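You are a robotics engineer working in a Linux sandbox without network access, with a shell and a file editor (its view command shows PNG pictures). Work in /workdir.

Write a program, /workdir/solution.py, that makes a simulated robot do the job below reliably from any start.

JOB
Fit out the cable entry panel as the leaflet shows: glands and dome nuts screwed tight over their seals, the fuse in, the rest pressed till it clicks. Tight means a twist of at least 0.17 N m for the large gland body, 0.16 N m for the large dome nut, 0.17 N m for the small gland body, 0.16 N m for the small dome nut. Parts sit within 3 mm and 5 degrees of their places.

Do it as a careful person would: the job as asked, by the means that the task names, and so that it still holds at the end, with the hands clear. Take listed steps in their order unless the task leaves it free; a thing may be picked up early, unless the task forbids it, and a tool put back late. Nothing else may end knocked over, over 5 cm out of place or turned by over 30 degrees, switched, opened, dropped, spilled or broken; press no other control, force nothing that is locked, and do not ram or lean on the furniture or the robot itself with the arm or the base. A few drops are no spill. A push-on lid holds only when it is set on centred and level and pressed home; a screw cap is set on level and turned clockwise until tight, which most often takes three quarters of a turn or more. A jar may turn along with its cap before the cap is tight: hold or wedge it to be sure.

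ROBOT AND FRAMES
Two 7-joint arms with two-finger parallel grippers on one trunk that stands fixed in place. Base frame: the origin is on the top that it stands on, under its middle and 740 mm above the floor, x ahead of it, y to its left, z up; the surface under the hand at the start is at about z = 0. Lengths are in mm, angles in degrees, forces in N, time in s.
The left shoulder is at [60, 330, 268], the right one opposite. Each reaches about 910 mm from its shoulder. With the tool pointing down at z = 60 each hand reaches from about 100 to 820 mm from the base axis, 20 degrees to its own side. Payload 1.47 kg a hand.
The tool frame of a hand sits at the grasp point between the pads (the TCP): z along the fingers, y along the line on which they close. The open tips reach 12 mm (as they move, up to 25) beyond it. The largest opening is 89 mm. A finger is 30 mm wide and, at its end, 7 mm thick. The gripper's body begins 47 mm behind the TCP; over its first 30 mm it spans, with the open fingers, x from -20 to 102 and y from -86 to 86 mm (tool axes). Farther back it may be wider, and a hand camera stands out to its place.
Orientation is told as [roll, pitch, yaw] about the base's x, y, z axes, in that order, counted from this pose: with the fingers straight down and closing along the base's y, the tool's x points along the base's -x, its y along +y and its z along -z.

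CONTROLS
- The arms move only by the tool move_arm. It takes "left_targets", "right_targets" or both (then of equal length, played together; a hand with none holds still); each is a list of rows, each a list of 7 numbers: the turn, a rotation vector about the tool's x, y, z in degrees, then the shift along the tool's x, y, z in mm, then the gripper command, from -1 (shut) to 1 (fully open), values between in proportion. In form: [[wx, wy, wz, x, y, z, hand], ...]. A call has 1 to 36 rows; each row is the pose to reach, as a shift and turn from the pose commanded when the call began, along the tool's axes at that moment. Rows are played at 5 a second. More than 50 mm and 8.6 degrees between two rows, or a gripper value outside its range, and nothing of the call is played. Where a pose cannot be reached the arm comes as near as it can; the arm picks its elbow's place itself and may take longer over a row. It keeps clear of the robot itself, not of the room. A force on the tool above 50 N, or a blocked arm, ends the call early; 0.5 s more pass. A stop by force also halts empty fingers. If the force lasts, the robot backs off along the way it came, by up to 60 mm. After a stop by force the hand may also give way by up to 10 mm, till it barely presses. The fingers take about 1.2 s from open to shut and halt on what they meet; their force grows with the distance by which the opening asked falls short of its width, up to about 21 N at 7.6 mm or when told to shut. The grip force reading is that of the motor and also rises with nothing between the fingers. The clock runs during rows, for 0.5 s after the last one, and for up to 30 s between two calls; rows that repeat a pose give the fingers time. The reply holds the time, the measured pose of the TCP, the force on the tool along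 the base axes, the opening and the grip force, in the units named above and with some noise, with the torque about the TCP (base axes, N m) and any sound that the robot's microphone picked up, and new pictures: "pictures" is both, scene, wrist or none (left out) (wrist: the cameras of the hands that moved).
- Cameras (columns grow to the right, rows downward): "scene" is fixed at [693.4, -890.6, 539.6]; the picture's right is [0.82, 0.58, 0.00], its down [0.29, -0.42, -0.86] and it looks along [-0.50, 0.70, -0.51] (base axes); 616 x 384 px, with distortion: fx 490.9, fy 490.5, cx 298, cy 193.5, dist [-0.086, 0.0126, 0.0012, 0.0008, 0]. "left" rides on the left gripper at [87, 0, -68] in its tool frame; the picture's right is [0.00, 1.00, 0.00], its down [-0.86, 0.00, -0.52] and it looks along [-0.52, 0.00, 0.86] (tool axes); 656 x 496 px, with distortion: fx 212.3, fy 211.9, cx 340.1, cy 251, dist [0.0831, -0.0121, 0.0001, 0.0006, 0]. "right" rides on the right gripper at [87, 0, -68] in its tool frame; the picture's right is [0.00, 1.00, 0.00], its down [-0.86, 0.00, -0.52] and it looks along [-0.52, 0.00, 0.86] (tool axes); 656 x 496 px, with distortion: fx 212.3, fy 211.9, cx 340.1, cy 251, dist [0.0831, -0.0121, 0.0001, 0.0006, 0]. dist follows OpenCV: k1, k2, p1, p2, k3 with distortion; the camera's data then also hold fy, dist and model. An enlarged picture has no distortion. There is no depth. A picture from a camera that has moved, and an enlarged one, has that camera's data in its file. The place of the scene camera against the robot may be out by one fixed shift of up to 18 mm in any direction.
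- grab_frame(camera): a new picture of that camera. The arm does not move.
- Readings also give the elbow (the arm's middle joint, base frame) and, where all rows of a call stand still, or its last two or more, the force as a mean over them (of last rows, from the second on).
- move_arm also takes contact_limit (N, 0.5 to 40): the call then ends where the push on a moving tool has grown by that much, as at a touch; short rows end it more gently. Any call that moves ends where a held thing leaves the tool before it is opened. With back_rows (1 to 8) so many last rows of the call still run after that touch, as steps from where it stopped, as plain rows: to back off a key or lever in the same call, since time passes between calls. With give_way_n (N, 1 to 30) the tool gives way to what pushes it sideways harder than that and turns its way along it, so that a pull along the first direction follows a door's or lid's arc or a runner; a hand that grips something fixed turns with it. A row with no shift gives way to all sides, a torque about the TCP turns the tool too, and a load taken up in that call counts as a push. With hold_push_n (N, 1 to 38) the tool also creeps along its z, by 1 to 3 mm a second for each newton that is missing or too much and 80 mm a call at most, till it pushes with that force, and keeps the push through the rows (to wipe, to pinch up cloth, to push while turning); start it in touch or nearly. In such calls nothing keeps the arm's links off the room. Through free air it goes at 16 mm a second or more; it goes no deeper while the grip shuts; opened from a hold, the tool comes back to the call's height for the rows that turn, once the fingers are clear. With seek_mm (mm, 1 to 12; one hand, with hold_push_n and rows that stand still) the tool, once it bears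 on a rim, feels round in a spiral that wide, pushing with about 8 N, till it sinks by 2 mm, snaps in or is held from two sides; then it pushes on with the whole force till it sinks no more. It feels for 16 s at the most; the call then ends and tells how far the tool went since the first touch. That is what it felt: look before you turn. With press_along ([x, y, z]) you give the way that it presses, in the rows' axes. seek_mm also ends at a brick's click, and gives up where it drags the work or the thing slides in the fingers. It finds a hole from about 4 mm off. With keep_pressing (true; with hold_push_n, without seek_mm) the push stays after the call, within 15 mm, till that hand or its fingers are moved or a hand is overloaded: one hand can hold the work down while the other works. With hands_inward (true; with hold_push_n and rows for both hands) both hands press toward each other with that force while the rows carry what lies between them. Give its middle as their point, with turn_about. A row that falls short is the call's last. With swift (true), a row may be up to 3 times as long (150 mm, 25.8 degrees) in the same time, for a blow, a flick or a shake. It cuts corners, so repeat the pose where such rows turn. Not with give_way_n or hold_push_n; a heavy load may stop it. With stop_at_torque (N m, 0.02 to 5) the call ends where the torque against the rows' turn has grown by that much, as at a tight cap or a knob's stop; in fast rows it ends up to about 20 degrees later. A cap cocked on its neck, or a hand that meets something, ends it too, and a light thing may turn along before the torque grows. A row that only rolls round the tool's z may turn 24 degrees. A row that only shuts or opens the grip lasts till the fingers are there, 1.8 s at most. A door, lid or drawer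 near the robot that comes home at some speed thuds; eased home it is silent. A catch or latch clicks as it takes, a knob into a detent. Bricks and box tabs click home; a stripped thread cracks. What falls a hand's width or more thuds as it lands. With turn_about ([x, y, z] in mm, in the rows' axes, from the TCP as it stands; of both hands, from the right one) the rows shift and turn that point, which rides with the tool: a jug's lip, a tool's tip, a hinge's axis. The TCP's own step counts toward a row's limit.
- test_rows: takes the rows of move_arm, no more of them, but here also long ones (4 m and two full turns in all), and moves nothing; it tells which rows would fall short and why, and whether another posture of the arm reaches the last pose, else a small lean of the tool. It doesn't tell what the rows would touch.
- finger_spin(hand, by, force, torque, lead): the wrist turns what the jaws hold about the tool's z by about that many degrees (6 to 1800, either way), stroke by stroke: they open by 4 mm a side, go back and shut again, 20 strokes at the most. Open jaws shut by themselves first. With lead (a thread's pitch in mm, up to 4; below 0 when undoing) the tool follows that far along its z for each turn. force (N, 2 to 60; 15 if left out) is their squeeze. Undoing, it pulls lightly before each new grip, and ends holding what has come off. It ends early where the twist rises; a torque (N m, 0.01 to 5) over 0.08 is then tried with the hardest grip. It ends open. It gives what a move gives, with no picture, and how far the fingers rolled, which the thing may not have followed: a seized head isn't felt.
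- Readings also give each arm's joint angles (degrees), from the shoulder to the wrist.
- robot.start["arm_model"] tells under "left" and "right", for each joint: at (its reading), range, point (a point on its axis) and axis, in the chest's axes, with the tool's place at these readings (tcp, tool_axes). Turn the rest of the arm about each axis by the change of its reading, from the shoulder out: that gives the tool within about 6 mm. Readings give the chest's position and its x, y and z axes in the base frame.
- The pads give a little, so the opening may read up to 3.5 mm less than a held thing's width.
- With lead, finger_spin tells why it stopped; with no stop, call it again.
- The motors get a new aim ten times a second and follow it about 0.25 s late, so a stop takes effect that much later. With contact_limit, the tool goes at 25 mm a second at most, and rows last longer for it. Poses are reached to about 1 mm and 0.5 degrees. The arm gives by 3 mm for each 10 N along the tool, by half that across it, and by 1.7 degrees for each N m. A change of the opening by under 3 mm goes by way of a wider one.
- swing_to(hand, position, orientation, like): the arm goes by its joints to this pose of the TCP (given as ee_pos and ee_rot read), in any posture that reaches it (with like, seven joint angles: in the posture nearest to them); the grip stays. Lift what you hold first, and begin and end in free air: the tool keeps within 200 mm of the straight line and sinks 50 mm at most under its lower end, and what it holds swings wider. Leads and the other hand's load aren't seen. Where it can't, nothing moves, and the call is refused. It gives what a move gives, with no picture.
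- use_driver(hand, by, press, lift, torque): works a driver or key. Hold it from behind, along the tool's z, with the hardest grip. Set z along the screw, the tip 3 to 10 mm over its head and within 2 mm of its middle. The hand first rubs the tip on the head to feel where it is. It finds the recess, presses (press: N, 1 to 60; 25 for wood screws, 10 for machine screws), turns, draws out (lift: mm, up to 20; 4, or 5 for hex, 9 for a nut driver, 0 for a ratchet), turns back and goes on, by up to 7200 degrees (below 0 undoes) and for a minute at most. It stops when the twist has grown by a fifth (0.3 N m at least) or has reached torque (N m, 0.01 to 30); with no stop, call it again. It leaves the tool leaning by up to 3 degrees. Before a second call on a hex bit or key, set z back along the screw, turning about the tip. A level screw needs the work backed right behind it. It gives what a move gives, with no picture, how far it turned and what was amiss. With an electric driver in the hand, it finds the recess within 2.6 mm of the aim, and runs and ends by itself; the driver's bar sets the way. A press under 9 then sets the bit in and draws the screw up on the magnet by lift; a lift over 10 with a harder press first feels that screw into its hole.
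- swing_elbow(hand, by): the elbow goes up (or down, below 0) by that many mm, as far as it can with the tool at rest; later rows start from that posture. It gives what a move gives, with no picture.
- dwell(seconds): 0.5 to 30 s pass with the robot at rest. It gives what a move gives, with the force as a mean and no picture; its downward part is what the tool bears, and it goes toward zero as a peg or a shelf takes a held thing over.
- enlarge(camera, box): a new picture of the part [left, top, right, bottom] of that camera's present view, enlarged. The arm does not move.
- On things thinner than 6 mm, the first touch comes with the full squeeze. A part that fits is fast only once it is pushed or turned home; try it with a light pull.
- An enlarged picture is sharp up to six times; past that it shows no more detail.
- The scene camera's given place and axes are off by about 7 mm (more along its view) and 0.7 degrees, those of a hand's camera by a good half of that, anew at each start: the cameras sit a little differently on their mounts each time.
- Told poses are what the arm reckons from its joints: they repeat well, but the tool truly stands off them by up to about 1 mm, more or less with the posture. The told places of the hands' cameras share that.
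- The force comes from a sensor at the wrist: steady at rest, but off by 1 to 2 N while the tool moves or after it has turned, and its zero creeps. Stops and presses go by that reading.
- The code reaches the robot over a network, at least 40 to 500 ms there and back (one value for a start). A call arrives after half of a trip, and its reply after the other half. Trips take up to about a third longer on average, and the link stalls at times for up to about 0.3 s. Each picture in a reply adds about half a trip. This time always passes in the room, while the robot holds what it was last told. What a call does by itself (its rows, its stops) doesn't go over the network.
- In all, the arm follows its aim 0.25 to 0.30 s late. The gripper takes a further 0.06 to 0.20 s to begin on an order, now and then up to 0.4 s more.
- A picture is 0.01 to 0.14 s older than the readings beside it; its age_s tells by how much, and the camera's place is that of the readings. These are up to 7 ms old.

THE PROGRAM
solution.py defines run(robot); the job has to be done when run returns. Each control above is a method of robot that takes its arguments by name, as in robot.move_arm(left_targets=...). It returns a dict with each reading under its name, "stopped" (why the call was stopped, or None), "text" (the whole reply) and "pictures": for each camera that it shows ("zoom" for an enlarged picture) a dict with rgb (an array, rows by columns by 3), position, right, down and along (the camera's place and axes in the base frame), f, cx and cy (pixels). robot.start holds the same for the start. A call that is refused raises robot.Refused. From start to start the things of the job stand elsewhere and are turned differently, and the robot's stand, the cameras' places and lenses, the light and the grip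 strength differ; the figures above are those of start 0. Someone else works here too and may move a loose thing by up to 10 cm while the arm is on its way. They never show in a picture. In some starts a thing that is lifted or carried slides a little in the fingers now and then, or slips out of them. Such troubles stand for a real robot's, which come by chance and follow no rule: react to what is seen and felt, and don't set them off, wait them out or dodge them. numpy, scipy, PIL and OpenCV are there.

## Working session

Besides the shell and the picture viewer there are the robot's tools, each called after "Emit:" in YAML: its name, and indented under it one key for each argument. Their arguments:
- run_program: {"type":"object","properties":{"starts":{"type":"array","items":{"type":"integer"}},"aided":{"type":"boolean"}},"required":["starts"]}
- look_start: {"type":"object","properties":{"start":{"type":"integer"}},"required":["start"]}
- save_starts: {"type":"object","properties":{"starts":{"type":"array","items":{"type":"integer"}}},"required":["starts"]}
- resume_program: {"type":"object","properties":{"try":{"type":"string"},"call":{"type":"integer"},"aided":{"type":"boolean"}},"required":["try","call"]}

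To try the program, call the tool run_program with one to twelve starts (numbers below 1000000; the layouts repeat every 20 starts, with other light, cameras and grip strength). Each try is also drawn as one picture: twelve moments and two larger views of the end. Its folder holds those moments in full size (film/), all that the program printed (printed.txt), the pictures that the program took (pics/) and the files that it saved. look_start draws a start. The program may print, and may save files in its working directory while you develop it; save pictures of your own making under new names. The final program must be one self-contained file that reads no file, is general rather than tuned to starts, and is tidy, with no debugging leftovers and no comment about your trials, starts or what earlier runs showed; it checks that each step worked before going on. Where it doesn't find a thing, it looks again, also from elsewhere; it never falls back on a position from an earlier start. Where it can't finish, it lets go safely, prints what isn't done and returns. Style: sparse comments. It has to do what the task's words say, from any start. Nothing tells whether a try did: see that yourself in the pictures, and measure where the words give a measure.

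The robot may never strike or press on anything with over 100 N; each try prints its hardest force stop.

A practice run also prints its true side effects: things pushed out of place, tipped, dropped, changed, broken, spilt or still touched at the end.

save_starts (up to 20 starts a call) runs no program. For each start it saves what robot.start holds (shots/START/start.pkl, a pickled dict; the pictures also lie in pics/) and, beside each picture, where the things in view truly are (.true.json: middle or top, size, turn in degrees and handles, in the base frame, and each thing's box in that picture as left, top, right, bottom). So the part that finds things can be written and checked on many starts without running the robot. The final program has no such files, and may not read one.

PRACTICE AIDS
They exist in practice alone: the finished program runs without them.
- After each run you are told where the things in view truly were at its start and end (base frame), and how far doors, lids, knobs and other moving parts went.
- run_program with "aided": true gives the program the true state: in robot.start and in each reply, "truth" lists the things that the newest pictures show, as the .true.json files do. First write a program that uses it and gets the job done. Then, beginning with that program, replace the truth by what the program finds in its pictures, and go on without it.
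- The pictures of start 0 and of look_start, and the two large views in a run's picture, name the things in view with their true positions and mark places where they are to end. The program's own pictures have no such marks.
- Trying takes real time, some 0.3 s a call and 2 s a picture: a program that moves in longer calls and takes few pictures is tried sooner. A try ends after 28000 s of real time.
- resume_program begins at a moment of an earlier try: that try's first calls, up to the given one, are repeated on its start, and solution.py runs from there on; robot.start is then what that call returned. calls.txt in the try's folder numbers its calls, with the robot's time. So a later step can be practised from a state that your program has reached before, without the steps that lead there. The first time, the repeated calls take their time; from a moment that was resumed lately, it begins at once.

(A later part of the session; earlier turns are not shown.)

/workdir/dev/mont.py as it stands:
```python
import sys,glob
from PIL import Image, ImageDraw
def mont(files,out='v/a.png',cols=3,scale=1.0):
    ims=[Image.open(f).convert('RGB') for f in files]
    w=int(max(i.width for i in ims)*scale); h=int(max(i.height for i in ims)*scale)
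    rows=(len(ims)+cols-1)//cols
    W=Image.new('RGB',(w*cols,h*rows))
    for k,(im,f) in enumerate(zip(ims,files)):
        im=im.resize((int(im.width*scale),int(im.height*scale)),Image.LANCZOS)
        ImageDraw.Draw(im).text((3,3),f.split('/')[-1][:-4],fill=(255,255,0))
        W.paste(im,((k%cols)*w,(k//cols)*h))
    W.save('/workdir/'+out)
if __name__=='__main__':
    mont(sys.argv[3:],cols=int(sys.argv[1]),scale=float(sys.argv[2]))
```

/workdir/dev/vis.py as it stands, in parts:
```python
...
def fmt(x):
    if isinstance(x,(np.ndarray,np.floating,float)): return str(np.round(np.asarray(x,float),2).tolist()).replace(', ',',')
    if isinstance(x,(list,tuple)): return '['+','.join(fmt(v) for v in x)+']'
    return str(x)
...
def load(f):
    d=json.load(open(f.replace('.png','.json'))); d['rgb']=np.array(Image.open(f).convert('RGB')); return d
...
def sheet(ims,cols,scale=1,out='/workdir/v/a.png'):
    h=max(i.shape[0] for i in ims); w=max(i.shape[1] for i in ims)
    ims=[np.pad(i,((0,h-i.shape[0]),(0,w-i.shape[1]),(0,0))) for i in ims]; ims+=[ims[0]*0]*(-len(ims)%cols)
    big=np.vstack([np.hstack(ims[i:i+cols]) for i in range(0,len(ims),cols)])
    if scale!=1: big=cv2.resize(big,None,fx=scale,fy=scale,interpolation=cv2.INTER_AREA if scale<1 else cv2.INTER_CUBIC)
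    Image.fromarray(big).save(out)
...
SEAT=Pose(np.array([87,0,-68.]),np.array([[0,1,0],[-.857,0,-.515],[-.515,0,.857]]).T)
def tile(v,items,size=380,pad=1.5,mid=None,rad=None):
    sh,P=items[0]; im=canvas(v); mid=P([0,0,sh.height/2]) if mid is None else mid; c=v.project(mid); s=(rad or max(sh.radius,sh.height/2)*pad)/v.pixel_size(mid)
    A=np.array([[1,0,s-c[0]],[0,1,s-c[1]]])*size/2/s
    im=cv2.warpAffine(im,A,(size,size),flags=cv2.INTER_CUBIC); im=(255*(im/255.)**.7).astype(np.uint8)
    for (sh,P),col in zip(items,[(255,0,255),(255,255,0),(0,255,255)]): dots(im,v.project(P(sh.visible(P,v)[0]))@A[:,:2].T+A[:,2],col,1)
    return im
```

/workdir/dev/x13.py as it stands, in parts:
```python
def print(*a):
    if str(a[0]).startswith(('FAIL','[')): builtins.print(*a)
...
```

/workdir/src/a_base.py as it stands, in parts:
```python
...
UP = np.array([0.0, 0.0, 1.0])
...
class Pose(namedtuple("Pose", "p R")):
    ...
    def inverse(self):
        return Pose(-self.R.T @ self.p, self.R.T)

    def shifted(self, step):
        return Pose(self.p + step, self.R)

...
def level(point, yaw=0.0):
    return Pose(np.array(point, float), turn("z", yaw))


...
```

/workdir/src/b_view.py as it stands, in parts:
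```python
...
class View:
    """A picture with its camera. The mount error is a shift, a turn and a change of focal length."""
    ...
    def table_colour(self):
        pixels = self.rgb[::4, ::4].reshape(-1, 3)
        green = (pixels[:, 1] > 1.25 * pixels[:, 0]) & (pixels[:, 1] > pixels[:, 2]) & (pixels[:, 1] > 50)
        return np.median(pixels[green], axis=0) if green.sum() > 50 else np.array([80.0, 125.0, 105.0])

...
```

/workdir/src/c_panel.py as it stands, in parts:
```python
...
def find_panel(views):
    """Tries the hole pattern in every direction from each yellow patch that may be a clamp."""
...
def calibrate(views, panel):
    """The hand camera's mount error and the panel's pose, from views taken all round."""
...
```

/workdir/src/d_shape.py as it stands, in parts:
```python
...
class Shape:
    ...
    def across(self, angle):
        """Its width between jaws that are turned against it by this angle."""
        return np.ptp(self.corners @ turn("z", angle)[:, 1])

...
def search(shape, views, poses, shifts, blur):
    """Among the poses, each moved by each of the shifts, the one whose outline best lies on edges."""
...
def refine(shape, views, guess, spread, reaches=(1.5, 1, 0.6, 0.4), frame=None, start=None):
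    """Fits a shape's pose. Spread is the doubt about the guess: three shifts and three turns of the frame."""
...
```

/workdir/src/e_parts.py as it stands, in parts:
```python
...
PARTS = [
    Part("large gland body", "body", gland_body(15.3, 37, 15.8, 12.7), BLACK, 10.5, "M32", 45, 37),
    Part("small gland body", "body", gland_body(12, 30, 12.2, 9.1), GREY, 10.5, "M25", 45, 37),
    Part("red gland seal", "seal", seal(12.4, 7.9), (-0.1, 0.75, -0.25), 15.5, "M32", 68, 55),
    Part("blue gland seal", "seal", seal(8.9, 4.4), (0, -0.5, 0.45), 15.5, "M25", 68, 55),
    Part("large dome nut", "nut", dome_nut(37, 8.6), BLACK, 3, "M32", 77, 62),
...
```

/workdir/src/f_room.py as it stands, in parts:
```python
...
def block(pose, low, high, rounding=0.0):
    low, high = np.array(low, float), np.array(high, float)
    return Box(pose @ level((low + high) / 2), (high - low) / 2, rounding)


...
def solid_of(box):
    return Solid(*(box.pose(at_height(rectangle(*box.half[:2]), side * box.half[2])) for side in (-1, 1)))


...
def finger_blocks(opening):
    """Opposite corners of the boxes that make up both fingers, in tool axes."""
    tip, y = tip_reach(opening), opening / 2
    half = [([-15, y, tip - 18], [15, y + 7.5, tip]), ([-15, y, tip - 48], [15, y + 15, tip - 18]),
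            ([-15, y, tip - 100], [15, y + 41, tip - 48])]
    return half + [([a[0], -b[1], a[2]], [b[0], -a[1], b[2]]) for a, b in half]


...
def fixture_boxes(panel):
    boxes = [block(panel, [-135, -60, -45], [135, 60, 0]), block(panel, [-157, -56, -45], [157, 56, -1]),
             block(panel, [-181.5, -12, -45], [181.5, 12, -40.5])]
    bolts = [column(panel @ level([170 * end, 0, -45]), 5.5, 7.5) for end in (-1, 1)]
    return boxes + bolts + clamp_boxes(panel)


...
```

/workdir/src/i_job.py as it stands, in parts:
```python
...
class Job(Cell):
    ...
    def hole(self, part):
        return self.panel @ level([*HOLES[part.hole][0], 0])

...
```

View /workdir/v/a.png

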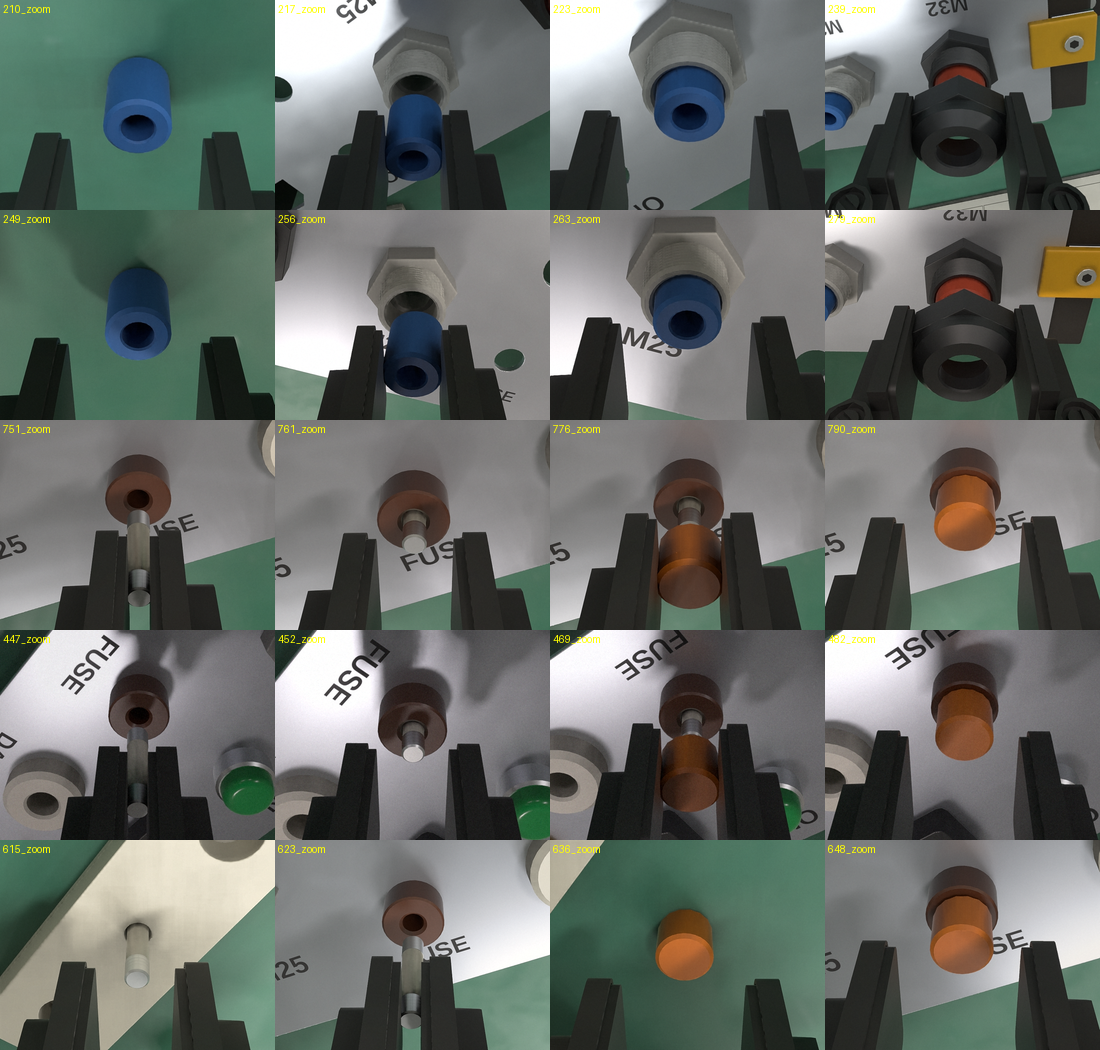

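Emit:
run_program:
  starts: [442,443,444,445,446,447,448,449,462,465,467,469]
  aided: false

```text
start 442: the program ran to its end; ended at 259 s after 169 calls; force stops 0; side effects: none; picture: runs/045_start442/film.png
truly, at the start (base frame, mm): red gland seal middle [156.0, 31.0, 11.0], turned -75.0 degrees; blue gland seal middle [112.0, 103.0, 11.0], turned -58.0 degrees; fuse middle [507.0, -163.0, 20.0], turned -62.0 degrees; large gland body middle [140.0, -93.0, 16.0], turned -73.0 degrees; large dome nut middle [320.0, 87.0, 11.0], turned 7.0 degrees; small gland body middle [79.0, -54.0, 16.0], turned -43.0 degrees; small dome nut middle [84.0, 47.0, 11.0], turned -1.0 degrees; mains inlet middle [477.0, -320.0, 14.0], turned -10.0 degrees; green indicator middle [526.0, -198.0, 22.0], turned -62.0 degrees; white grommet middle [404.0, -364.0, 9.0], turned -63.0 degrees; fuse holder middle [488.0, -127.0, 20.0], turned -62.0 degrees; fuse cap middle [468.0, -402.0, 7.0], turned -80.0 degrees; leaflet middle [521.0, 99.0, 133.0], turned -47.0 degrees; parts block middle [507.0, -163.0, 8.0], turned -62.0 degrees
truly, at the end (base frame, mm): red gland seal middle [156.0, 31.0, 11.0], turned -75.0 degrees; blue gland seal middle [112.0, 103.0, 11.0], turned -58.0 degrees; fuse middle [507.0, -163.0, 20.0], turned -62.0 degrees; large gland body middle [269.0, -105.0, 53.0], turned 107.0 degrees; large dome nut middle [320.0, 87.0, 11.0], turned 7.0 degrees; small gland body middle [317.0, -153.0, 53.0], turned 4.0 degrees; small dome nut middle [84.0, 47.0, 11.0], turned -1.0 degrees; mains inlet middle [477.0, -320.0, 14.0], turned -10.0 degrees; green indicator middle [526.0, -198.0, 22.0], turned -62.0 degrees; white grommet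 middle [404.0, -364.0, 9.0], turned -63.0 degrees; fuse holder middle [488.0, -127.0, 20.0], turned -62.0 degrees; fuse cap middle [468.0, -402.0, 7.0], turned -80.0 degrees; parts block middle [507.0, -163.0, 8.0], turned -62.0 degrees; leaflet middle [521.0, 99.0, 133.0], turned -47.0 degrees
Stopped: the small gland body binds before it is down
Not done: the small gland body is not fitted; the red gland seal is not fitted; the blue gland seal is not fitted; the large dome nut is not fitted; the small dome nut is not fitted; the green indicator is not fitted; the mains inlet is not fitted; the fuse holder is not fitted; the white grommet is not fitted; the fuse is not fitted; the fuse cap is not fitted

start 443: the program ran to its end; ended at 720 s after 439 calls; force stops 0; side effects: none; picture: runs/045_start443/film.png
truly, at the start (base frame, mm): red gland seal middle [159.0, 1.0, 11.0], turned -26.0 degrees; blue gland seal middle [184.0, 57.0, 11.0], turned -58.0 degrees; fuse middle [579.0, -336.0, 20.0], turned -33.0 degrees; large gland body middle [95.0, -70.0, 16.0], turned -24.0 degrees; large dome nut middle [231.0, -9.0, 11.0], turned -48.0 degrees; small gland body middle [29.0, -124.0, 16.0], turned -14.0 degrees; small dome nut middle [274.0, 93.0, 11.0], turned 12.0 degrees; mains inlet middle [340.0, -431.0, 14.0], turned -44.0 degrees; green indicator middle [613.0, -358.0, 22.0], turned -33.0 degrees; white grommet middle [530.0, -380.0, 9.0], turned -60.0 degrees; fuse holder middle [546.0, -314.0, 20.0], turned -33.0 degrees; fuse cap middle [435.0, -356.0, 7.0], turned -23.0 degrees; leaflet middle [505.0, -44.0, 133.0], turned -42.0 degrees; parts block middle [579.0, -336.0, 8.0], turned -33.0 degrees
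truly, at the end (base frame, mm): red gland seal middle [234.0, -141.0, 66.0], turned -55.0 degrees; blue gland seal middle [282.0, -188.0, 66.0], turned -100.0 degrees; fuse middle [303.0, -247.0, 50.0], turned -14.0 degrees; large gland body middle [234.0, -141.0, 53.0], turned -12.0 degrees; large dome nut middle [234.0, -141.0, 72.0], turned 175.0 degrees; small gland body middle [281.0, -188.0, 53.0], turned 123.0 degrees; small dome nut middle [281.0, -188.0, 72.0], turned -154.0 degrees; mains inlet middle [376.0, -249.0, 43.0], turned -45.0 degrees; green indicator middle [338.0, -211.0, 43.0], turned -10.0 degrees; white grommet middle [339.0, -286.0, 47.0], turned 39.0 degrees; fuse holder middle [303.0, -246.0, 41.0], turned -14.0 degrees; fuse cap middle [303.0, -246.0, 63.0], turned -5.0 degrees; leaflet middle [505.0, -44.0, 133.0], turned -42.0 degrees; parts block middle [578.0, -336.0, 8.0], turned -33.0 degrees
The panel is fitted out.

start 444: the program ran to its end; ended at 801 s after 496 calls; force stops 0; side effects: none; picture: runs/045_start444/film.png
truly, at the start (base frame, mm): red gland seal middle [124.0, -61.0, 11.0], turned -48.0 degrees; fuse middle [475.0, -161.0, 20.0], turned -42.0 degrees; large gland body middle [276.0, 0.0, 16.0], turned 1.0 degrees; large dome nut middle [235.0, 121.0, 11.0], turned -15.0 degrees; small gland body middle [116.0, 23.0, 16.0], turned -18.0 degrees; small dome nut middle [277.0, 192.0, 11.0], turned -26.0 degrees; mains inlet middle [461.0, -306.0, 14.0], turned 15.0 degrees; green indicator middle [504.0, -188.0, 22.0], turned -42.0 degrees; white grommet middle [469.0, -379.0, 9.0], turned -48.0 degrees; fuse holder middle [445.0, -135.0, 20.0], turned -42.0 degrees; fuse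 cap middle [397.0, -303.0, 7.0], turned -51.0 degrees; leaflet middle [591.0, 34.0, 133.0], turned -33.0 degrees; parts block middle [475.0, -161.0, 8.0], turned -42.0 degrees
truly, at the end (base frame, mm): red gland seal middle [234.0, -71.0, 66.0], turned -65.0 degrees; blue gland seal middle [281.0, -118.0, 66.0], turned -51.0 degrees; fuse middle [302.0, -176.0, 50.0], turned -23.0 degrees; large gland body middle [234.0, -70.0, 53.0], turned -64.0 degrees; large dome nut middle [234.0, -70.0, 72.0], turned 2.0 degrees; small gland body middle [281.0, -117.0, 53.0], turned 14.0 degrees; small dome nut middle [281.0, -117.0, 72.0], turned 153.0 degrees; mains inlet middle [376.0, -178.0, 43.0], turned -45.0 degrees; green indicator middle [338.0, -140.0, 43.0], turned -22.0 degrees; white grommet middle [339.0, -215.0, 47.0], turned 79.0 degrees; fuse holder middle [303.0, -175.0, 41.0], turned -40.0 degrees; fuse cap middle [303.0, -175.0, 63.0], turned -18.0 degrees; parts block middle [473.0, -162.0, 8.0], turned -42.0 degrees; leaflet middle [591.0, 34.0, 133.0], turned -33.0 degrees
blue gland seal: it is no longer where it was seen; trying again
The panel is fitted out.

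start 445: the program ran to its end; ended at 716 s after 471 calls; force stops 0; side effects: none; picture: runs/045_start445/film.png
truly, at the start (base frame, mm): red gland seal middle [459.0, 378.0, 11.0], turned -120.0 degrees; blue gland seal middle [567.0, 365.0, 11.0], turned -111.0 degrees; large gland body middle [375.0, 466.0, 16.0], turned -118.0 degrees; large dome nut middle [436.0, 223.0, 11.0], turned -95.0 degrees; small gland body middle [447.0, 515.0, 16.0], turned -104.0 degrees; small dome nut middle [596.0, 292.0, 11.0], turned -128.0 degrees; mains inlet middle [150.0, 170.0, 14.0], turned -129.0 degrees; green indicator middle [149.0, -108.0, 22.0], turned -162.0 degrees; white grommet middle [110.0, -6.0, 9.0], turned -118.0 degrees; fuse holder middle [225.0, -83.0, 20.0], turned -162.0 degrees; leaflet middle [548.0, 17.0, 133.0], turned -144.0 degrees; parts block middle [187.0, -96.0, 8.0], turned -162.0 degrees
truly, at the end (base frame, mm): red gland seal middle [354.0, 261.0, 66.0], turned -133.0 degrees; fuse middle [249.0, 193.0, 50.0], turned -124.0 degrees; large gland body middle [354.0, 261.0, 53.0], turned 77.0 degrees; large dome nut middle [354.0, 261.0, 72.0], turned -129.0 degrees; small gland body middle [307.0, 214.0, 53.0], turned 65.0 degrees; small dome nut middle [307.0, 214.0, 72.0], turned 28.0 degrees; mains inlet middle [246.0, 119.0, 43.0], turned -135.0 degrees; green indicator middle [284.0, 157.0, 43.0], turned -125.0 degrees; white grommet middle [209.0, 156.0, 47.0], turned 147.0 degrees; fuse holder middle [249.0, 192.0, 41.0], turned -124.0 degrees; fuse cap middle [249.0, 192.0, 64.0], turned -124.0 degrees; parts block middle [187.0, -95.0, 8.0], turned -162.0 degrees; leaflet middle [548.0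, 17.0, 133.0], turned -144.0 degrees
mains inlet: it is no longer where it was seen; trying again
The panel is fitted out.

start 446: the program ran to its end; ended at 903 s after 536 calls; force stops 0; side effects: none; picture: runs/045_start446/film.png
truly, at the start (base frame, mm): red gland seal middle [175.0, 38.0, 11.0], turned -77.0 degrees; blue gland seal middle [54.0, -48.0, 11.0], turned -14.0 degrees; fuse middle [601.0, -195.0, 20.0], turned -74.0 degrees; large gland body middle [53.0, -131.0, 16.0], turned -31.0 degrees; large dome nut middle [249.0, -17.0, 11.0], turned 5.0 degrees; small gland body middle [121.0, -57.0, 16.0], turned -37.0 degrees; small dome nut middle [120.0, 106.0, 11.0], turned -2.0 degrees; mains inlet middle [446.0, -345.0, 14.0], turned -42.0 degrees; green indicator middle [612.0, -234.0, 22.0], turned -74.0 degrees; white grommet middle [530.0, -364.0, 9.0], turned -28.0 degrees; fuse holder middle [590.0, -157.0, 20.0], turned -74.0 degrees; fuse cap middle [455.0, -239.0, 7.0], turned -18.0 degrees; leaflet middle [422.0, 75.0, 133.0], turned -32.0 degrees; parts block middle [601.0, -195.0, 8.0], turned -74.0 degrees
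truly, at the end (base frame, mm): red gland seal middle [235.0, -141.0, 66.0], turned -105.0 degrees; blue gland seal middle [282.0, -188.0, 66.0], turned -72.0 degrees; fuse middle [303.0, -246.0, 50.0], turned -70.0 degrees; large gland body middle [234.0, -141.0, 53.0], turned -73.0 degrees; large dome nut middle [234.0, -141.0, 72.0], turned -6.0 degrees; small gland body middle [281.0, -188.0, 53.0], turned 2.0 degrees; small dome nut middle [281.0, -188.0, 72.0], turned 144.0 degrees; mains inlet middle [376.0, -249.0, 43.0], turned -44.0 degrees; green indicator middle [338.0, -211.0, 43.0], turned -66.0 degrees; white grommet middle [339.0, -286.0, 47.0], turned -139.0 degrees; fuse holder middle [303.0, -246.0, 41.0], turned -71.0 degrees; fuse cap middle [303.0, -246.0, 63.0], turned -14.0 degrees; leaflet middle [422.0, 75.0, 133.0], turned -32.0 degrees; parts block middle [599.0, -195.0, 8.0], turned -75.0 degrees
large gland body: it is no longer where it was seen; trying again
blue gland seal: the fingers could not get down beside it; trying again
The panel is fitted out.

start 447: the program ran to its end; ended at 701 s after 491 calls; force stops 0; side effects: none; picture: runs/045_start447/film.png
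truly, at the start (base frame, mm): red gland seal middle [459.0, 310.0, 11.0], turned -99.0 degrees; blue gland seal middle [506.0, 261.0, 11.0], turned -170.0 degrees; fuse middle [231.0, -56.0, 20.0], turned -115.0 degrees; large gland body middle [319.0, 388.0, 16.0], turned -100.0 degrees; large dome nut middle [484.0, 165.0, 11.0], turned -133.0 degrees; small gland body middle [475.0, 506.0, 16.0], turned -93.0 degrees; small dome nut middle [547.0, 201.0, 11.0], turned -74.0 degrees; mains inlet middle [144.0, 47.0, 14.0], turned -99.0 degrees; green indicator middle [214.0, -92.0, 22.0], turned -115.0 degrees; white grommet middle [138.0, -37.0, 9.0], turned -143.0 degrees; fuse holder middle [249.0, -20.0, 20.0], turned -115.0 degrees; fuse cap middle [209.0, 14.0, 7.0], turned -133.0 degrees; leaflet middle [562.0, 5.0, 133.0], turned -136.0 degrees; parts block middle [231.0, -56.0, 8.0], turned -115.0 degrees
truly, at the end (base frame, mm): red gland seal middle [354.0, 261.0, 66.0], turned -112.0 degrees; fuse middle [249.0, 193.0, 50.0], turned -90.0 degrees; large gland body middle [354.0, 261.0, 53.0], turned 77.0 degrees; large dome nut middle [354.0, 261.0, 72.0], turned 113.0 degrees; small gland body middle [307.0, 214.0, 53.0], turned 64.0 degrees; small dome nut middle [307.0, 214.0, 72.0], turned 85.0 degrees; mains inlet middle [246.0, 119.0, 43.0], turned -135.0 degrees; green indicator middle [284.0, 157.0, 43.0], turned -78.0 degrees; white grommet middle [209.0, 156.0, 47.0], turned -175.0 degrees; fuse holder middle [249.0, 192.0, 41.0], turned -91.0 degrees; fuse cap middle [249.0, 192.0, 63.0], turned -110.0 degrees; parts block middle [231.0, -54.0, 8.0], turned -115.0 degrees; leaflet middle [562.0, 5.0, 133.0], turned -136.0 degrees
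white grommet: it is no longer where it was seen; trying again
The panel is fitted out.

start 448: the program ran to its end; ended at 849 s after 502 calls; force stops 0; side effects: none; picture: runs/045_start448/film.png
truly, at the start (base frame, mm): red gland seal middle [94.0, -12.0, 11.0], turned -25.0 degrees; blue gland seal middle [190.0, 127.0, 11.0], turned -23.0 degrees; fuse middle [465.0, -203.0, 20.0], turned -61.0 degrees; large gland body middle [301.0, -59.0, 16.0], turned -12.0 degrees; large dome nut middle [336.0, 14.0, 11.0], turned 0.0 degrees; small gland body middle [66.0, -186.0, 16.0], turned -38.0 degrees; small dome nut middle [275.0, 49.0, 11.0], turned -29.0 degrees; mains inlet middle [347.0, -415.0, 14.0], turned -31.0 degrees; green indicator middle [485.0, -238.0, 22.0], turned -61.0 degrees; white grommet middle [527.0, -279.0, 9.0], turned -65.0 degrees; fuse holder middle [446.0, -168.0, 20.0], turned -61.0 degrees; fuse cap middle [444.0, -331.0, 7.0], turned -40.0 degrees; leaflet middle [537.0, 31.0, 133.0], turned -49.0 degrees; parts block middle [465.0, -203.0, 8.0], turned -61.0 degrees
truly, at the end (base frame, mm): red gland seal middle [234.0, -141.0, 66.0], turned -67.0 degrees; blue gland seal middle [281.0, -188.0, 66.0], turned -65.0 degrees; fuse middle [303.0, -246.0, 50.0], turned -57.0 degrees; large gland body middle [234.0, -141.0, 53.0], turned 168.0 degrees; large dome nut middle [234.0, -141.0, 72.0], turned 51.0 degrees; small gland body middle [281.0, -188.0, 53.0], turned -117.0 degrees; small dome nut middle [281.0, -188.0, 72.0], turned 143.0 degrees; mains inlet middle [376.0, -249.0, 43.0], turned -45.0 degrees; green indicator middle [338.0, -211.0, 43.0], turned -53.0 degrees; white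 grommet middle [339.0, -286.0, 47.0], turned 4.0 degrees; fuse holder middle [303.0, -246.0, 41.0], turned -72.0 degrees; fuse cap middle [303.0, -246.0, 63.0], turned -20.0 degrees; parts block middle [464.0, -203.0, 8.0], turned -61.0 degrees; leaflet middle [537.0, 31.0, 133.0], turned -49.0 degrees
The panel is fitted out.

start 449: the program ran to its end; ended at 933 s after 560 calls; force stops 0; side effects: none; picture: runs/045_start449/film.png
truly, at the start (base frame, mm): red gland seal middle [213.0, 16.0, 11.0], turned -67.0 degrees; blue gland seal middle [291.0, 57.0, 11.0], turned -41.0 degrees; fuse middle [508.0, -186.0, 20.0], turned -39.0 degrees; large gland body middle [130.0, -87.0, 16.0], turned -20.0 degrees; large dome nut middle [125.0, 22.0, 11.0], turned -28.0 degrees; small gland body middle [28.0, -87.0, 16.0], turned -61.0 degrees; small dome nut middle [209.0, 108.0, 11.0], turned 6.0 degrees; mains inlet middle [474.0, -370.0, 14.0], turned -9.0 degrees; green indicator middle [539.0, -211.0, 22.0], turned -39.0 degrees; white grommet middle [559.0, -352.0, 9.0], turned -35.0 degrees; fuse holder middle [477.0, -161.0, 20.0], turned -39.0 degrees; fuse cap middle [520.0, -113.0, 7.0], turned -22.0 degrees; leaflet middle [560.0, 77.0, 133.0], turned -36.0 degrees; parts block middle [508.0, -186.0, 8.0], turned -39.0 degrees
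truly, at the end (base frame, mm): red gland seal middle [269.0, -106.0, 66.0], turned -80.0 degrees; blue gland seal middle [317.0, -153.0, 66.0], turned -67.0 degrees; fuse middle [338.0, -210.0, 50.0], turned -36.0 degrees; large gland body middle [269.0, -105.0, 53.0], turned -13.0 degrees; large dome nut middle [269.0, -105.0, 72.0], turned -69.0 degrees; small gland body middle [317.0, -153.0, 53.0], turned 5.0 degrees; small dome nut middle [317.0, -153.0, 72.0], turned 148.0 degrees; mains inlet middle [411.0, -214.0, 43.0], turned -45.0 degrees; green indicator middle [373.0, -175.0, 43.0], turned -27.0 degrees; white grommet middle [375.0, -250.0, 47.0], turned 54.0 degrees; fuse holder middle [338.0, -211.0, 41.0], turned -31.0 degrees; fuse cap middle [338.0, -211.0, 63.0], turned -29.0 degrees; parts block middle [505.0, -187.0, 8.0], turned -39.0 degrees; leaflet middle [560.0, 77.0, 133.0], turned -36.0 degrees
fuse: it is no longer where it was seen; trying again
The panel is fitted out.

start 462: the program ran to its end; ended at 684 s after 452 calls; force stops 0; side effects: none; picture: runs/045_start462/film.png
truly, at the start (base frame, mm): red gland seal middle [156.0, 31.0, 11.0], turned -75.0 degrees; blue gland seal middle [112.0, 103.0, 11.0], turned -58.0 degrees; fuse middle [507.0, -163.0, 20.0], turned -62.0 degrees; large gland body middle [140.0, -93.0, 16.0], turned -73.0 degrees; large dome nut middle [320.0, 87.0, 11.0], turned 7.0 degrees; small gland body middle [79.0, -54.0, 16.0], turned -43.0 degrees; small dome nut middle [84.0, 47.0, 11.0], turned -1.0 degrees; mains inlet middle [477.0, -320.0, 14.0], turned -10.0 degrees; green indicator middle [526.0, -198.0, 22.0], turned -62.0 degrees; white grommet middle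 [404.0, -364.0, 9.0], turned -63.0 degrees; fuse holder middle [488.0, -127.0, 20.0], turned -62.0 degrees; fuse cap middle [468.0, -402.0, 7.0], turned -80.0 degrees; parts block middle [507.0, -163.0, 8.0], turned -62.0 degrees; leaflet middle [521.0, 99.0, 133.0], turned -47.0 degrees
truly, at the end (base frame, mm): red gland seal middle [270.0, -105.0, 66.0], turned -103.0 degrees; blue gland seal middle [317.0, -153.0, 66.0], turned -115.0 degrees; fuse middle [338.0, -211.0, 50.0], turned -53.0 degrees; large gland body middle [269.0, -105.0, 53.0], turned 107.0 degrees; large dome nut middle [269.0, -105.0, 72.0], turned -127.0 degrees; small gland body middle [317.0, -153.0, 53.0], turned 5.0 degrees; small dome nut middle [317.0, -153.0, 72.0], turned -88.0 degrees; mains inlet middle [412.0, -214.0, 43.0], turned -45.0 degrees; green indicator middle [373.0, -175.0, 43.0], turned -51.0 degrees; white grommet middle [375.0, -250.0, 47.0], turned 41.0 degrees; fuse holder middle [338.0, -211.0, 41.0], turned -68.0 degrees; fuse cap middle [338.0, -211.0, 63.0], turned -42.0 degrees; parts block middle [506.0, -163.0, 8.0], turned -61.0 degrees; leaflet middle [521.0, 99.0, 133.0], turned -47.0 degrees
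The panel is fitted out.

start 465: the program ran to its end; ended at 742 s after 484 calls; force stops 0; side effects: none; picture: runs/045_start465/film.png
truly, at the start (base frame, mm): red gland seal middle [459.0, 378.0, 11.0], turned -120.0 degrees; blue gland seal middle [567.0, 365.0, 11.0], turned -111.0 degrees; large gland body middle [375.0, 466.0, 16.0], turned -118.0 degrees; large dome nut middle [436.0, 223.0, 11.0], turned -95.0 degrees; small gland body middle [447.0, 514.0, 16.0], turned -104.0 degrees; small dome nut middle [596.0, 292.0, 11.0], turned -128.0 degrees; mains inlet middle [150.0, 170.0, 14.0], turned -129.0 degrees; green indicator middle [149.0, -109.0, 22.0], turned -162.0 degrees; white grommet middle [110.0, -6.0, 9.0], turned -118.0 degrees; fuse holder middle [225.0, -84.0, 20.0], turned -162.0 degrees; leaflet middle [548.0, 17.0, 133.0], turned -144.0 degrees; parts block middle [187.0, -96.0, 8.0], turned -162.0 degrees
truly, at the end (base frame, mm): red gland seal middle [354.0, 261.0, 66.0], turned -133.0 degrees; fuse middle [249.0, 192.0, 50.0], turned -124.0 degrees; large gland body middle [354.0, 261.0, 53.0], turned 77.0 degrees; large dome nut middle [354.0, 261.0, 72.0], turned -127.0 degrees; small gland body middle [307.0, 214.0, 53.0], turned 65.0 degrees; small dome nut middle [307.0, 214.0, 72.0], turned 26.0 degrees; mains inlet middle [246.0, 119.0, 43.0], turned -135.0 degrees; green indicator middle [284.0, 157.0, 43.0], turned -125.0 degrees; white grommet middle [209.0, 156.0, 47.0], turned -167.0 degrees; fuse holder middle [249.0, 192.0, 41.0], turned -119.0 degrees; fuse cap middle [249.0, 192.0, 63.0], turned -125.0 degrees; parts block middle [187.0, -95.0, 8.0], turned -161.0 degrees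; leaflet middle [548.0, 17.0, 133.0], turned -144.0 degrees
fuse holder: it slipped out of the fingers; trying again
The panel is fitted out.

start 467: the program ran to its end; ended at 721 s after 466 calls; force stops 0; side effects: none; picture: runs/045_start467/film.png
truly, at the start (base frame, mm): red gland seal middle [459.0, 310.0, 11.0], turned -99.0 degrees; blue gland seal middle [506.0, 261.0, 11.0], turned -170.0 degrees; large gland body middle [319.0, 388.0, 16.0], turned -100.0 degrees; large dome nut middle [485.0, 164.0, 11.0], turned -133.0 degrees; small gland body middle [475.0, 506.0, 16.0], turned -93.0 degrees; small dome nut middle [547.0, 200.0, 11.0], turned -74.0 degrees; mains inlet middle [144.0, 47.0, 14.0], turned -99.0 degrees; green indicator middle [214.0, -92.0, 22.0], turned -115.0 degrees; white grommet middle [138.0, -37.0, 9.0], turned -143.0 degrees; fuse holder middle [249.0, -20.0, 20.0], turned -115.0 degrees; leaflet middle [562.0, 4.0, 133.0], turned -136.0 degrees; parts block middle [231.0, -56.0, 8.0], turned -115.0 degrees
truly, at the end (base frame, mm): red gland seal middle [354.0, 261.0, 66.0], turned -111.0 degrees; fuse middle [249.0, 193.0, 50.0], turned -93.0 degrees; large gland body middle [354.0, 261.0, 53.0], turned 77.0 degrees; large dome nut middle [354.0, 261.0, 72.0], turned 113.0 degrees; small gland body middle [307.0, 214.0, 53.0], turned 65.0 degrees; small dome nut middle [307.0, 214.0, 72.0], turned 81.0 degrees; mains inlet middle [246.0, 119.0, 43.0], turned -135.0 degrees; green indicator middle [284.0, 157.0, 43.0], turned -78.0 degrees; white grommet middle [209.0, 156.0, 47.0], turned 143.0 degrees; fuse holder middle [249.0, 192.0, 41.0], turned -91.0 degrees; fuse cap middle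 [249.0, 192.0, 63.0], turned -109.0 degrees; parts block middle [230.0, -54.0, 8.0], turned -115.0 degrees; leaflet middle [562.0, 4.0, 133.0], turned -136.0 degrees
white grommet: it is no longer where it was seen; trying again
The panel is fitted out.

start 469: the program ran to its end; ended at 848 s after 458 calls; force stops 1, the hardest at 50 N; side effects: none; picture: runs/045_start469/film.png
truly, at the start (base frame, mm): red gland seal middle [213.0, 16.0, 11.0], turned -67.0 degrees; blue gland seal middle [291.0, 57.0, 11.0], turned -41.0 degrees; fuse middle [508.0, -186.0, 20.0], turned -39.0 degrees; large gland body middle [130.0, -87.0, 16.0], turned -20.0 degrees; large dome nut middle [125.0, 22.0, 11.0], turned -28.0 degrees; small gland body middle [28.0, -87.0, 16.0], turned -61.0 degrees; small dome nut middle [209.0, 108.0, 11.0], turned 6.0 degrees; mains inlet middle [474.0, -370.0, 14.0], turned -9.0 degrees; green indicator middle [539.0, -211.0, 22.0], turned -39.0 degrees; white grommet middle [559.0, -352.0, 9.0], turned -35.0 degrees; fuse holder middle [477.0, -161.0, 20.0], turned -39.0 degrees; fuse cap middle [520.0, -113.0, 7.0], turned -22.0 degrees; leaflet middle [560.0, 77.0, 133.0], turned -36.0 degrees; parts block middle [508.0, -186.0, 8.0], turned -39.0 degrees
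truly, at the end (base frame, mm): red gland seal middle [269.0, -106.0, 66.0], turned -68.0 degrees; blue gland seal middle [317.0, -153.0, 66.0], turned -66.0 degrees; fuse middle [338.0, -211.0, 50.0], turned -30.0 degrees; large gland body middle [269.0, -105.0, 53.0], turned -14.0 degrees; large dome nut middle [269.0, -105.0, 72.0], turned -69.0 degrees; small gland body middle [317.0, -153.0, 53.0], turned 65.0 degrees; small dome nut middle [317.0, -153.0, 72.0], turned 147.0 degrees; mains inlet middle [411.0, -214.0, 43.0], turned -45.0 degrees; green indicator middle [373.0, -175.0, 43.0], turned -28.0 degrees; white grommet middle [375.0, -250.0, 47.0], turned 54.0 degrees; fuse holder middle [338.0, -211.0, 41.0], turned -31.0 degrees; fuse cap middle [338.0, -211.0, 63.0], turned -29.0 degrees; parts block middle [506.0, -186.0, 8.0], turned -39.0 degrees; leaflet middle [560.0, 77.0, 133.0], turned -36.0 degrees
The panel is fitted out.
```

```bash
cd /workdir; P=runs/045_start442/pics; ls $P/*.png | xargs -n1 basename | tr '\n' ' '; python3 dev/mont.py 4 0.42 $(ls $P/*_zoom.png | tail -16); tail -45 runs/045_start442/calls.txt | awk '{printf "%s:%s:%s ", $1,$2,substr($4,1,4)}'; echo; grep -v "s move_arm$\|s test_rows$\|s enlarge$\|s grab_frame$\|s swing_elbow$" runs/045_start469/calls.txt | head
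```

```text
000_left.png 000_right.png 000_scene.png 009_right.png 012_right.png 015_right.png 019_right.png 023_zoom.png 029_zoom.png 032_zoom.png 036_zoom.png 041_zoom.png 044_zoom.png 049_zoom.png 057_zoom.png 065_zoom.png 073_zoom.png 080_zoom.png 088_zoom.png 096_zoom.png 107_zoom.png 111_zoom.png 115_zoom.png 121_right.png 124_right.png 128_right.png 131_right.png 135_zoom.png 138_zoom.png 142_zoom.png 145_zoom.png 151_zoom.png 159_zoom.png 166_zoom.png 173_zoom.png 180_zoom.png 187_zoom.png 194_zoom.png 125:183.2:move 126:183.3:enla 127:184.4:move 128:186.7:move 129:188.1:move 130:188.9:move 131:189.7:test 132:197.1:move 133:197.2:enla 134:198.2:move 135:200.0:move 136:203.6:move 137:205.2:move 138:207.2:move 139:207.2:enla 140:208.4:move 141:209.5:move 142:213.1:move 143:214.3:move 144:217.8:move 145:217.9:enla 146:219.0:move 147:220.2:move 148:224.6:move 149:226.5:move 150:230.1:move 151:230.1:enla 152:231.3:move 153:232.4:move 154:236.0:move 155:237.7:move 156:241.3:move 157:241.3:enla 158:242.6:move 159:243.8:move 160:246.9:move 161:247.9:move 162:250.9:move 163:250.9:enla 164:252.1:move 165:253.1:move 166:254.4:move 167:255.6:move 168:256.8:move 169:258.5:move 
```

View /workdir/v/a.png

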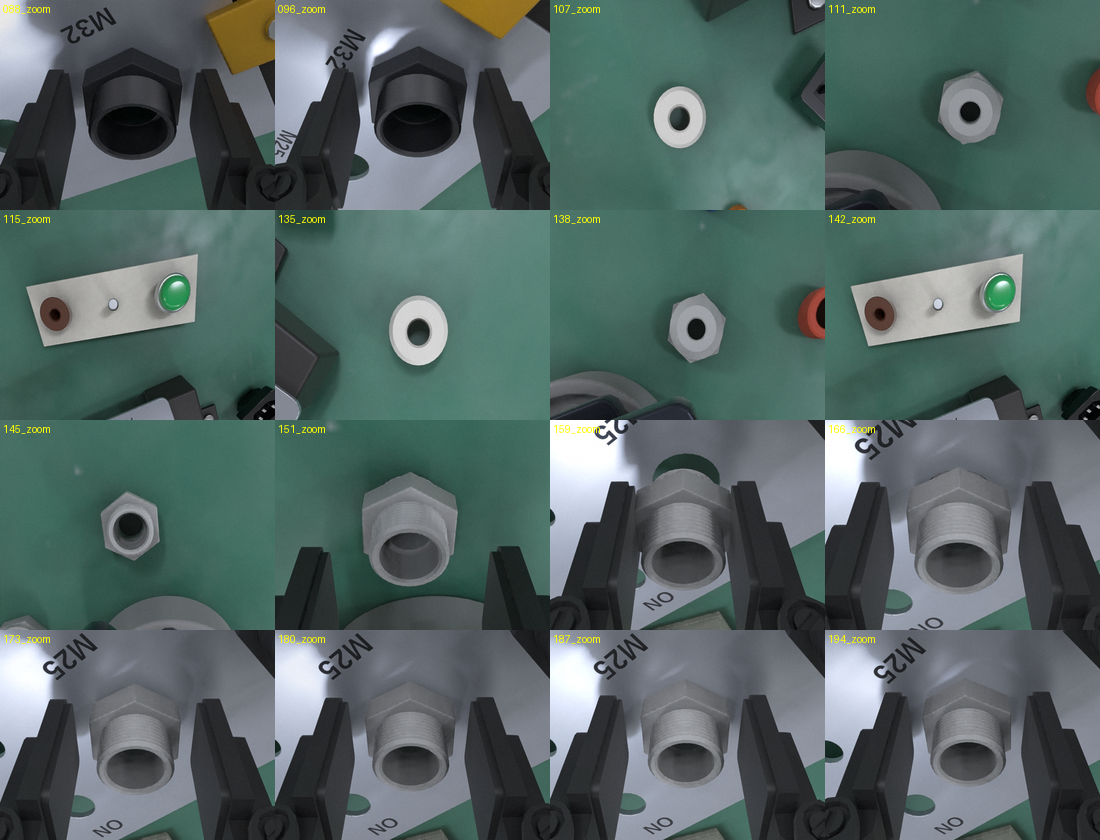

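```bash
cd /workdir; cat > dev/t69.py <<'E'
from vis import *
def setup(run):
    P=f'/workdir/runs/{run}/pics/'
    fs=sorted(glob.glob(P+'*.png'))
    first=[f for f in fs if f.endswith(('_right.png','_left.png')) and '/000_' not in f][:4]
    near=[f for f in fs if f.endswith('_zoom.png')][:4]
    views=[View(load(f)) for f in first]
    table=np.median([v.table_colour() for v in views],axis=0)
    for v in views: v.table=table
    panel=find_panel(views); mount,panel,sup=calibrate(views,panel)
    mount,panel,sup=calibrate(views+[View(load(f),mount,table) for f in near],panel)
    return P,mount,panel,table
if __name__=='__main__':
    P,mount,panel,table=setup('045_start442')
    job=Job(None); job.panel=panel; ims=[]
    for part,ns in ((PARTS[0],(65,73,80,88,96)),(PARTS[1],(166,173,180,187,194))):
      for n in ns:
        v=View(load(P+f'{n:03d}_zoom.png'),mount,table); hand=v.told@SEAT.inverse()
        v.screens=[solid_of(block(hand,*c)) for c in finger_blocks(part.shape.across(0)+11)]+[solid_of(b) for b in fixture_boxes(panel.shifted(-.6*UP))[:2]]
        out=[]
        for name,xy in (('hole',job.hole(part).p[:2]),('hand',hand.p[:2])):
            guess=level(np.r_[xy,part.seat],hand.yaw)
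            pose,_=search(part.shape,[v],[guess@level([0,0,0],y) for y in range(-30,30,4)],np.outer(np.arange(-1.5,9,.4),UP),.5)
            pose,sup=refine(part.shape,[v],pose,[.3,.3,1.5,0,0,3],(1,.6,.4))
            out+=[name,'proud %.2f sup %.2f'%(pose.p[2]-part.seat,sup)]
        free,s2=refine(part.shape,[v],pose,[2,2,3,0,0,3],(1.5,1,.6,.4))
        print(n,*out,'free',fmt(free.p-np.r_[job.hole(part).p[:2],part.seat]),'%.2f'%s2,'hand-hole in tool',fmt(hand.R.T@(hand.p-np.r_[job.hole(part).p[:2],part.seat])))
        ims.append(tile(v,[(part.shape,pose)],size=230))
    sheet(ims,5)
E
cd dev; python3 t69.py; cd ..; grep -h "inspect" runs/040_*/log.txt | awk '{print}' | wc -l
```

```text
panel [326.16,-169.83,-44.0] 1.0
calibration [-1.35,2.63,2.89,-0.23,-0.33,0.1,0.03,324.48,-167.51,-44.81] 0.99
calibration [0.16,1.54,2.05,-0.33,-0.38,0.34,0.1,325.61,-168.77,-45.02] 0.89
65 hole proud 5.47 sup 0.79 hand proud 5.26 sup 0.81 free [0.14,0.18,5.44] 0.80 hand-hole in tool [-0.98,0.05,-39.75]
73 hole proud 4.33 sup 0.82 hand proud 4.19 sup 0.85 free [0.17,0.4,4.27] 0.83 hand-hole in tool [-0.62,0.41,-39.14]
80 hole proud 2.93 sup 0.82 hand proud 2.94 sup 0.82 free [-0.0,0.2,2.91] 0.83 hand-hole in tool [-0.05,0.22,-37.75]
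88 hole proud 1.77 sup 0.82 hand proud 1.64 sup 0.84 free [0.29,0.4,1.69] 0.84 hand-hole in tool [-0.67,0.44,-36.2]
96 hole proud 0.61 sup 0.79 hand proud 0.40 sup 0.82 free [0.19,0.32,0.56] 0.80 hand-hole in tool [-0.75,0.09,-34.99]
166 hole proud 6.52 sup 0.87 hand proud 6.30 sup 0.90 free [0.2,0.66,6.42] 0.89 hand-hole in tool [-0.81,-0.2,-40.48]
173 hole proud 5.66 sup 0.81 hand proud 5.25 sup 0.79 free [0.37,0.61,5.49] 0.85 hand-hole in tool [-0.77,0.51,-40.95]
180 hole proud 4.25 sup 0.80 hand proud 3.91 sup 0.83 free [0.24,0.47,4.13] 0.82 hand-hole in tool [-0.93,0.12,-39.77]
187 hole proud 2.64 sup 0.78 hand proud 1.69 sup 0.48 free [0.17,0.53,2.54] 0.79 hand-hole in tool [-0.89,-0.42,-38.08]
194 hole proud 1.76 sup 0.81 hand proud 1.59 sup 0.82 free [0.22,0.46,1.67] 0.82 hand-hole in tool [-0.39,0.22,-36.72]
262
```

View /workdir/v/a.png

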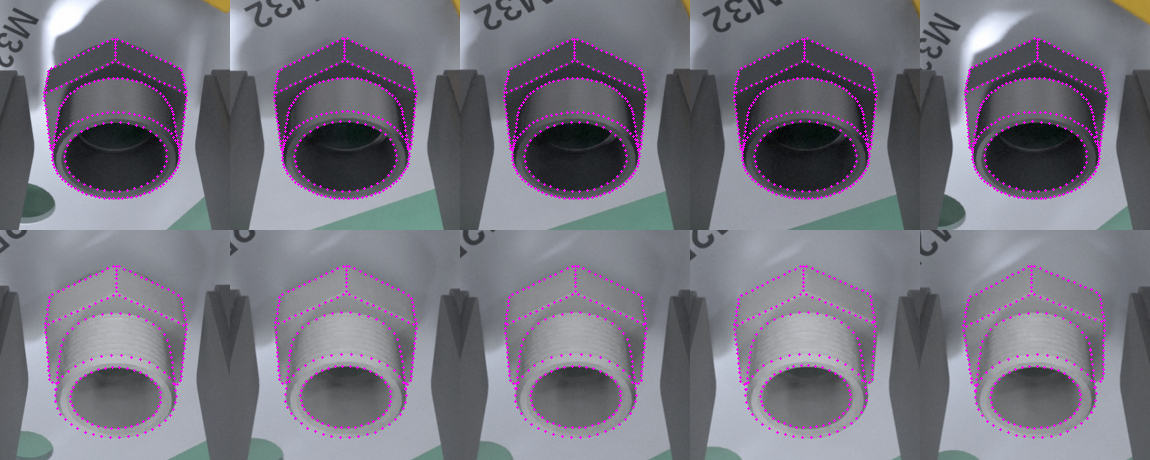

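```bash
cd /workdir; cat > dev/t70.py <<'E'
import glob,re,collections,numpy as np
D=collections.defaultdict(list); F=collections.defaultdict(list)
for f in sorted(glob.glob('/workdir/runs/0[3-4]*/log.txt')):
    name=None; vals=[]
    def flush():
        if name and vals: D[name].append(vals[-1]); F[name].append(vals[0])
    for l in open(f):
        if '=====' in l:
            n=l.split('=====')[1].strip()
            if n!=name: flush(); vals=[]
            name=n
        m=re.search(r'inspect (\S+) .* proud (\S+)',l)
        if m and float(m[1])>.3: vals.append(float(m[2]))
    flush()
for k,v in D.items():
    v=np.array(v); print(f'{k:18s} n{len(v)} last: mean {v.mean():.2f} sd {v.std():.2f} top',np.sort(v)[-4:],'low',np.sort(v)[:2],'first',np.percentile(F[k],[0,50,100]))
E
python3 dev/t70.py; ls runs/045_start469/; grep -n "" runs/045_start469/calls.txt | awk '{t=$2; if (NR>1 && t-p>9) print $0, t-p; p=t}' | head -20; ls runs/045_start469/pics/*.png | xargs -n1 basename | sed 's/.png//; s/_zoom//' | tr '\n' ' '
```

```text
large gland body   n43 last: mean 0.90 sd 0.24 top [1.17 1.23 1.24 1.41] low [0.35 0.43] first [4.92 5.67 6.45]
small gland body   n41 last: mean 0.98 sd 0.23 top [1.3  1.33 1.35 1.42] low [0.45 0.47] first [5.26 5.81 6.37]
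red gland seal     n41 last: mean 0.83 sd 0.51 top [1.29 1.33 1.39 1.51] low [-1.75  0.19] first [-1.73  0.89  1.51]
blue gland seal    n40 last: mean 0.89 sd 0.38 top [1.31 1.41 1.51 1.59] low [0.08 0.17] first [0.08 0.99 3.94]
large dome nut     n40 last: mean 0.65 sd 0.29 top [1.05 1.12 1.31 1.38] low [0.19 0.24] first [4.9  5.36 6.11]
small dome nut     n41 last: mean 0.77 sd 0.28 top [1.18 1.22 1.42 1.58] low [0.22 0.32] first [4.93 5.54 6.01]
green indicator    n46 last: mean 0.57 sd 0.41 top [1.11 1.16 1.18 1.43] low [-1.08 -0.27] first [-1.08   0.565  1.43 ]
mains inlet        n46 last: mean -0.18 sd 0.27 top [0.25 0.25 0.26 0.47] low [-0.77 -0.76] first [-0.77  -0.175  1.09 ]
fuse holder        n44 last: mean 0.34 sd 0.25 top [0.72 0.81 0.89 1.11] low [-0.09 -0.05] first [-0.09  0.33  1.11]
white grommet      n47 last: mean 0.79 sd 0.27 top [1.17 1.18 1.19 1.4 ] low [0.11 0.23] first [0.11 0.75 1.4 ]
fuse               n42 last: mean 0.21 sd 0.46 top [0.91 0.93 0.95 1.01] low [-1.12 -0.54] first [-0.54   0.295  5.66 ]
fuse cap           n40 last: mean 0.66 sd 0.49 top [1.64 1.79 1.81 1.88] low [-0.04  0.06] first [0.76  1.435 2.32 ]
calls.txt
film
film.png
pics
printed.txt
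solution.py
204:204 394.2 s move_arm 18.2
000_left 000_right 000_scene 009_right 012_right 016_right 020_right 024 029 032 036 041 048 053 059 068 076 084 092 099 107 114 133 144 152 159 166 173 180 188 205 209 217 223 227 231 239 248 252 258 265 273 279 286 292 299 313 317 321 329 336 343 349 356 362 378 382 389 394 399 403 410 415 420 424 431 436 440 445 452 458 462 466 474 479 483 487 494 500 509 
```

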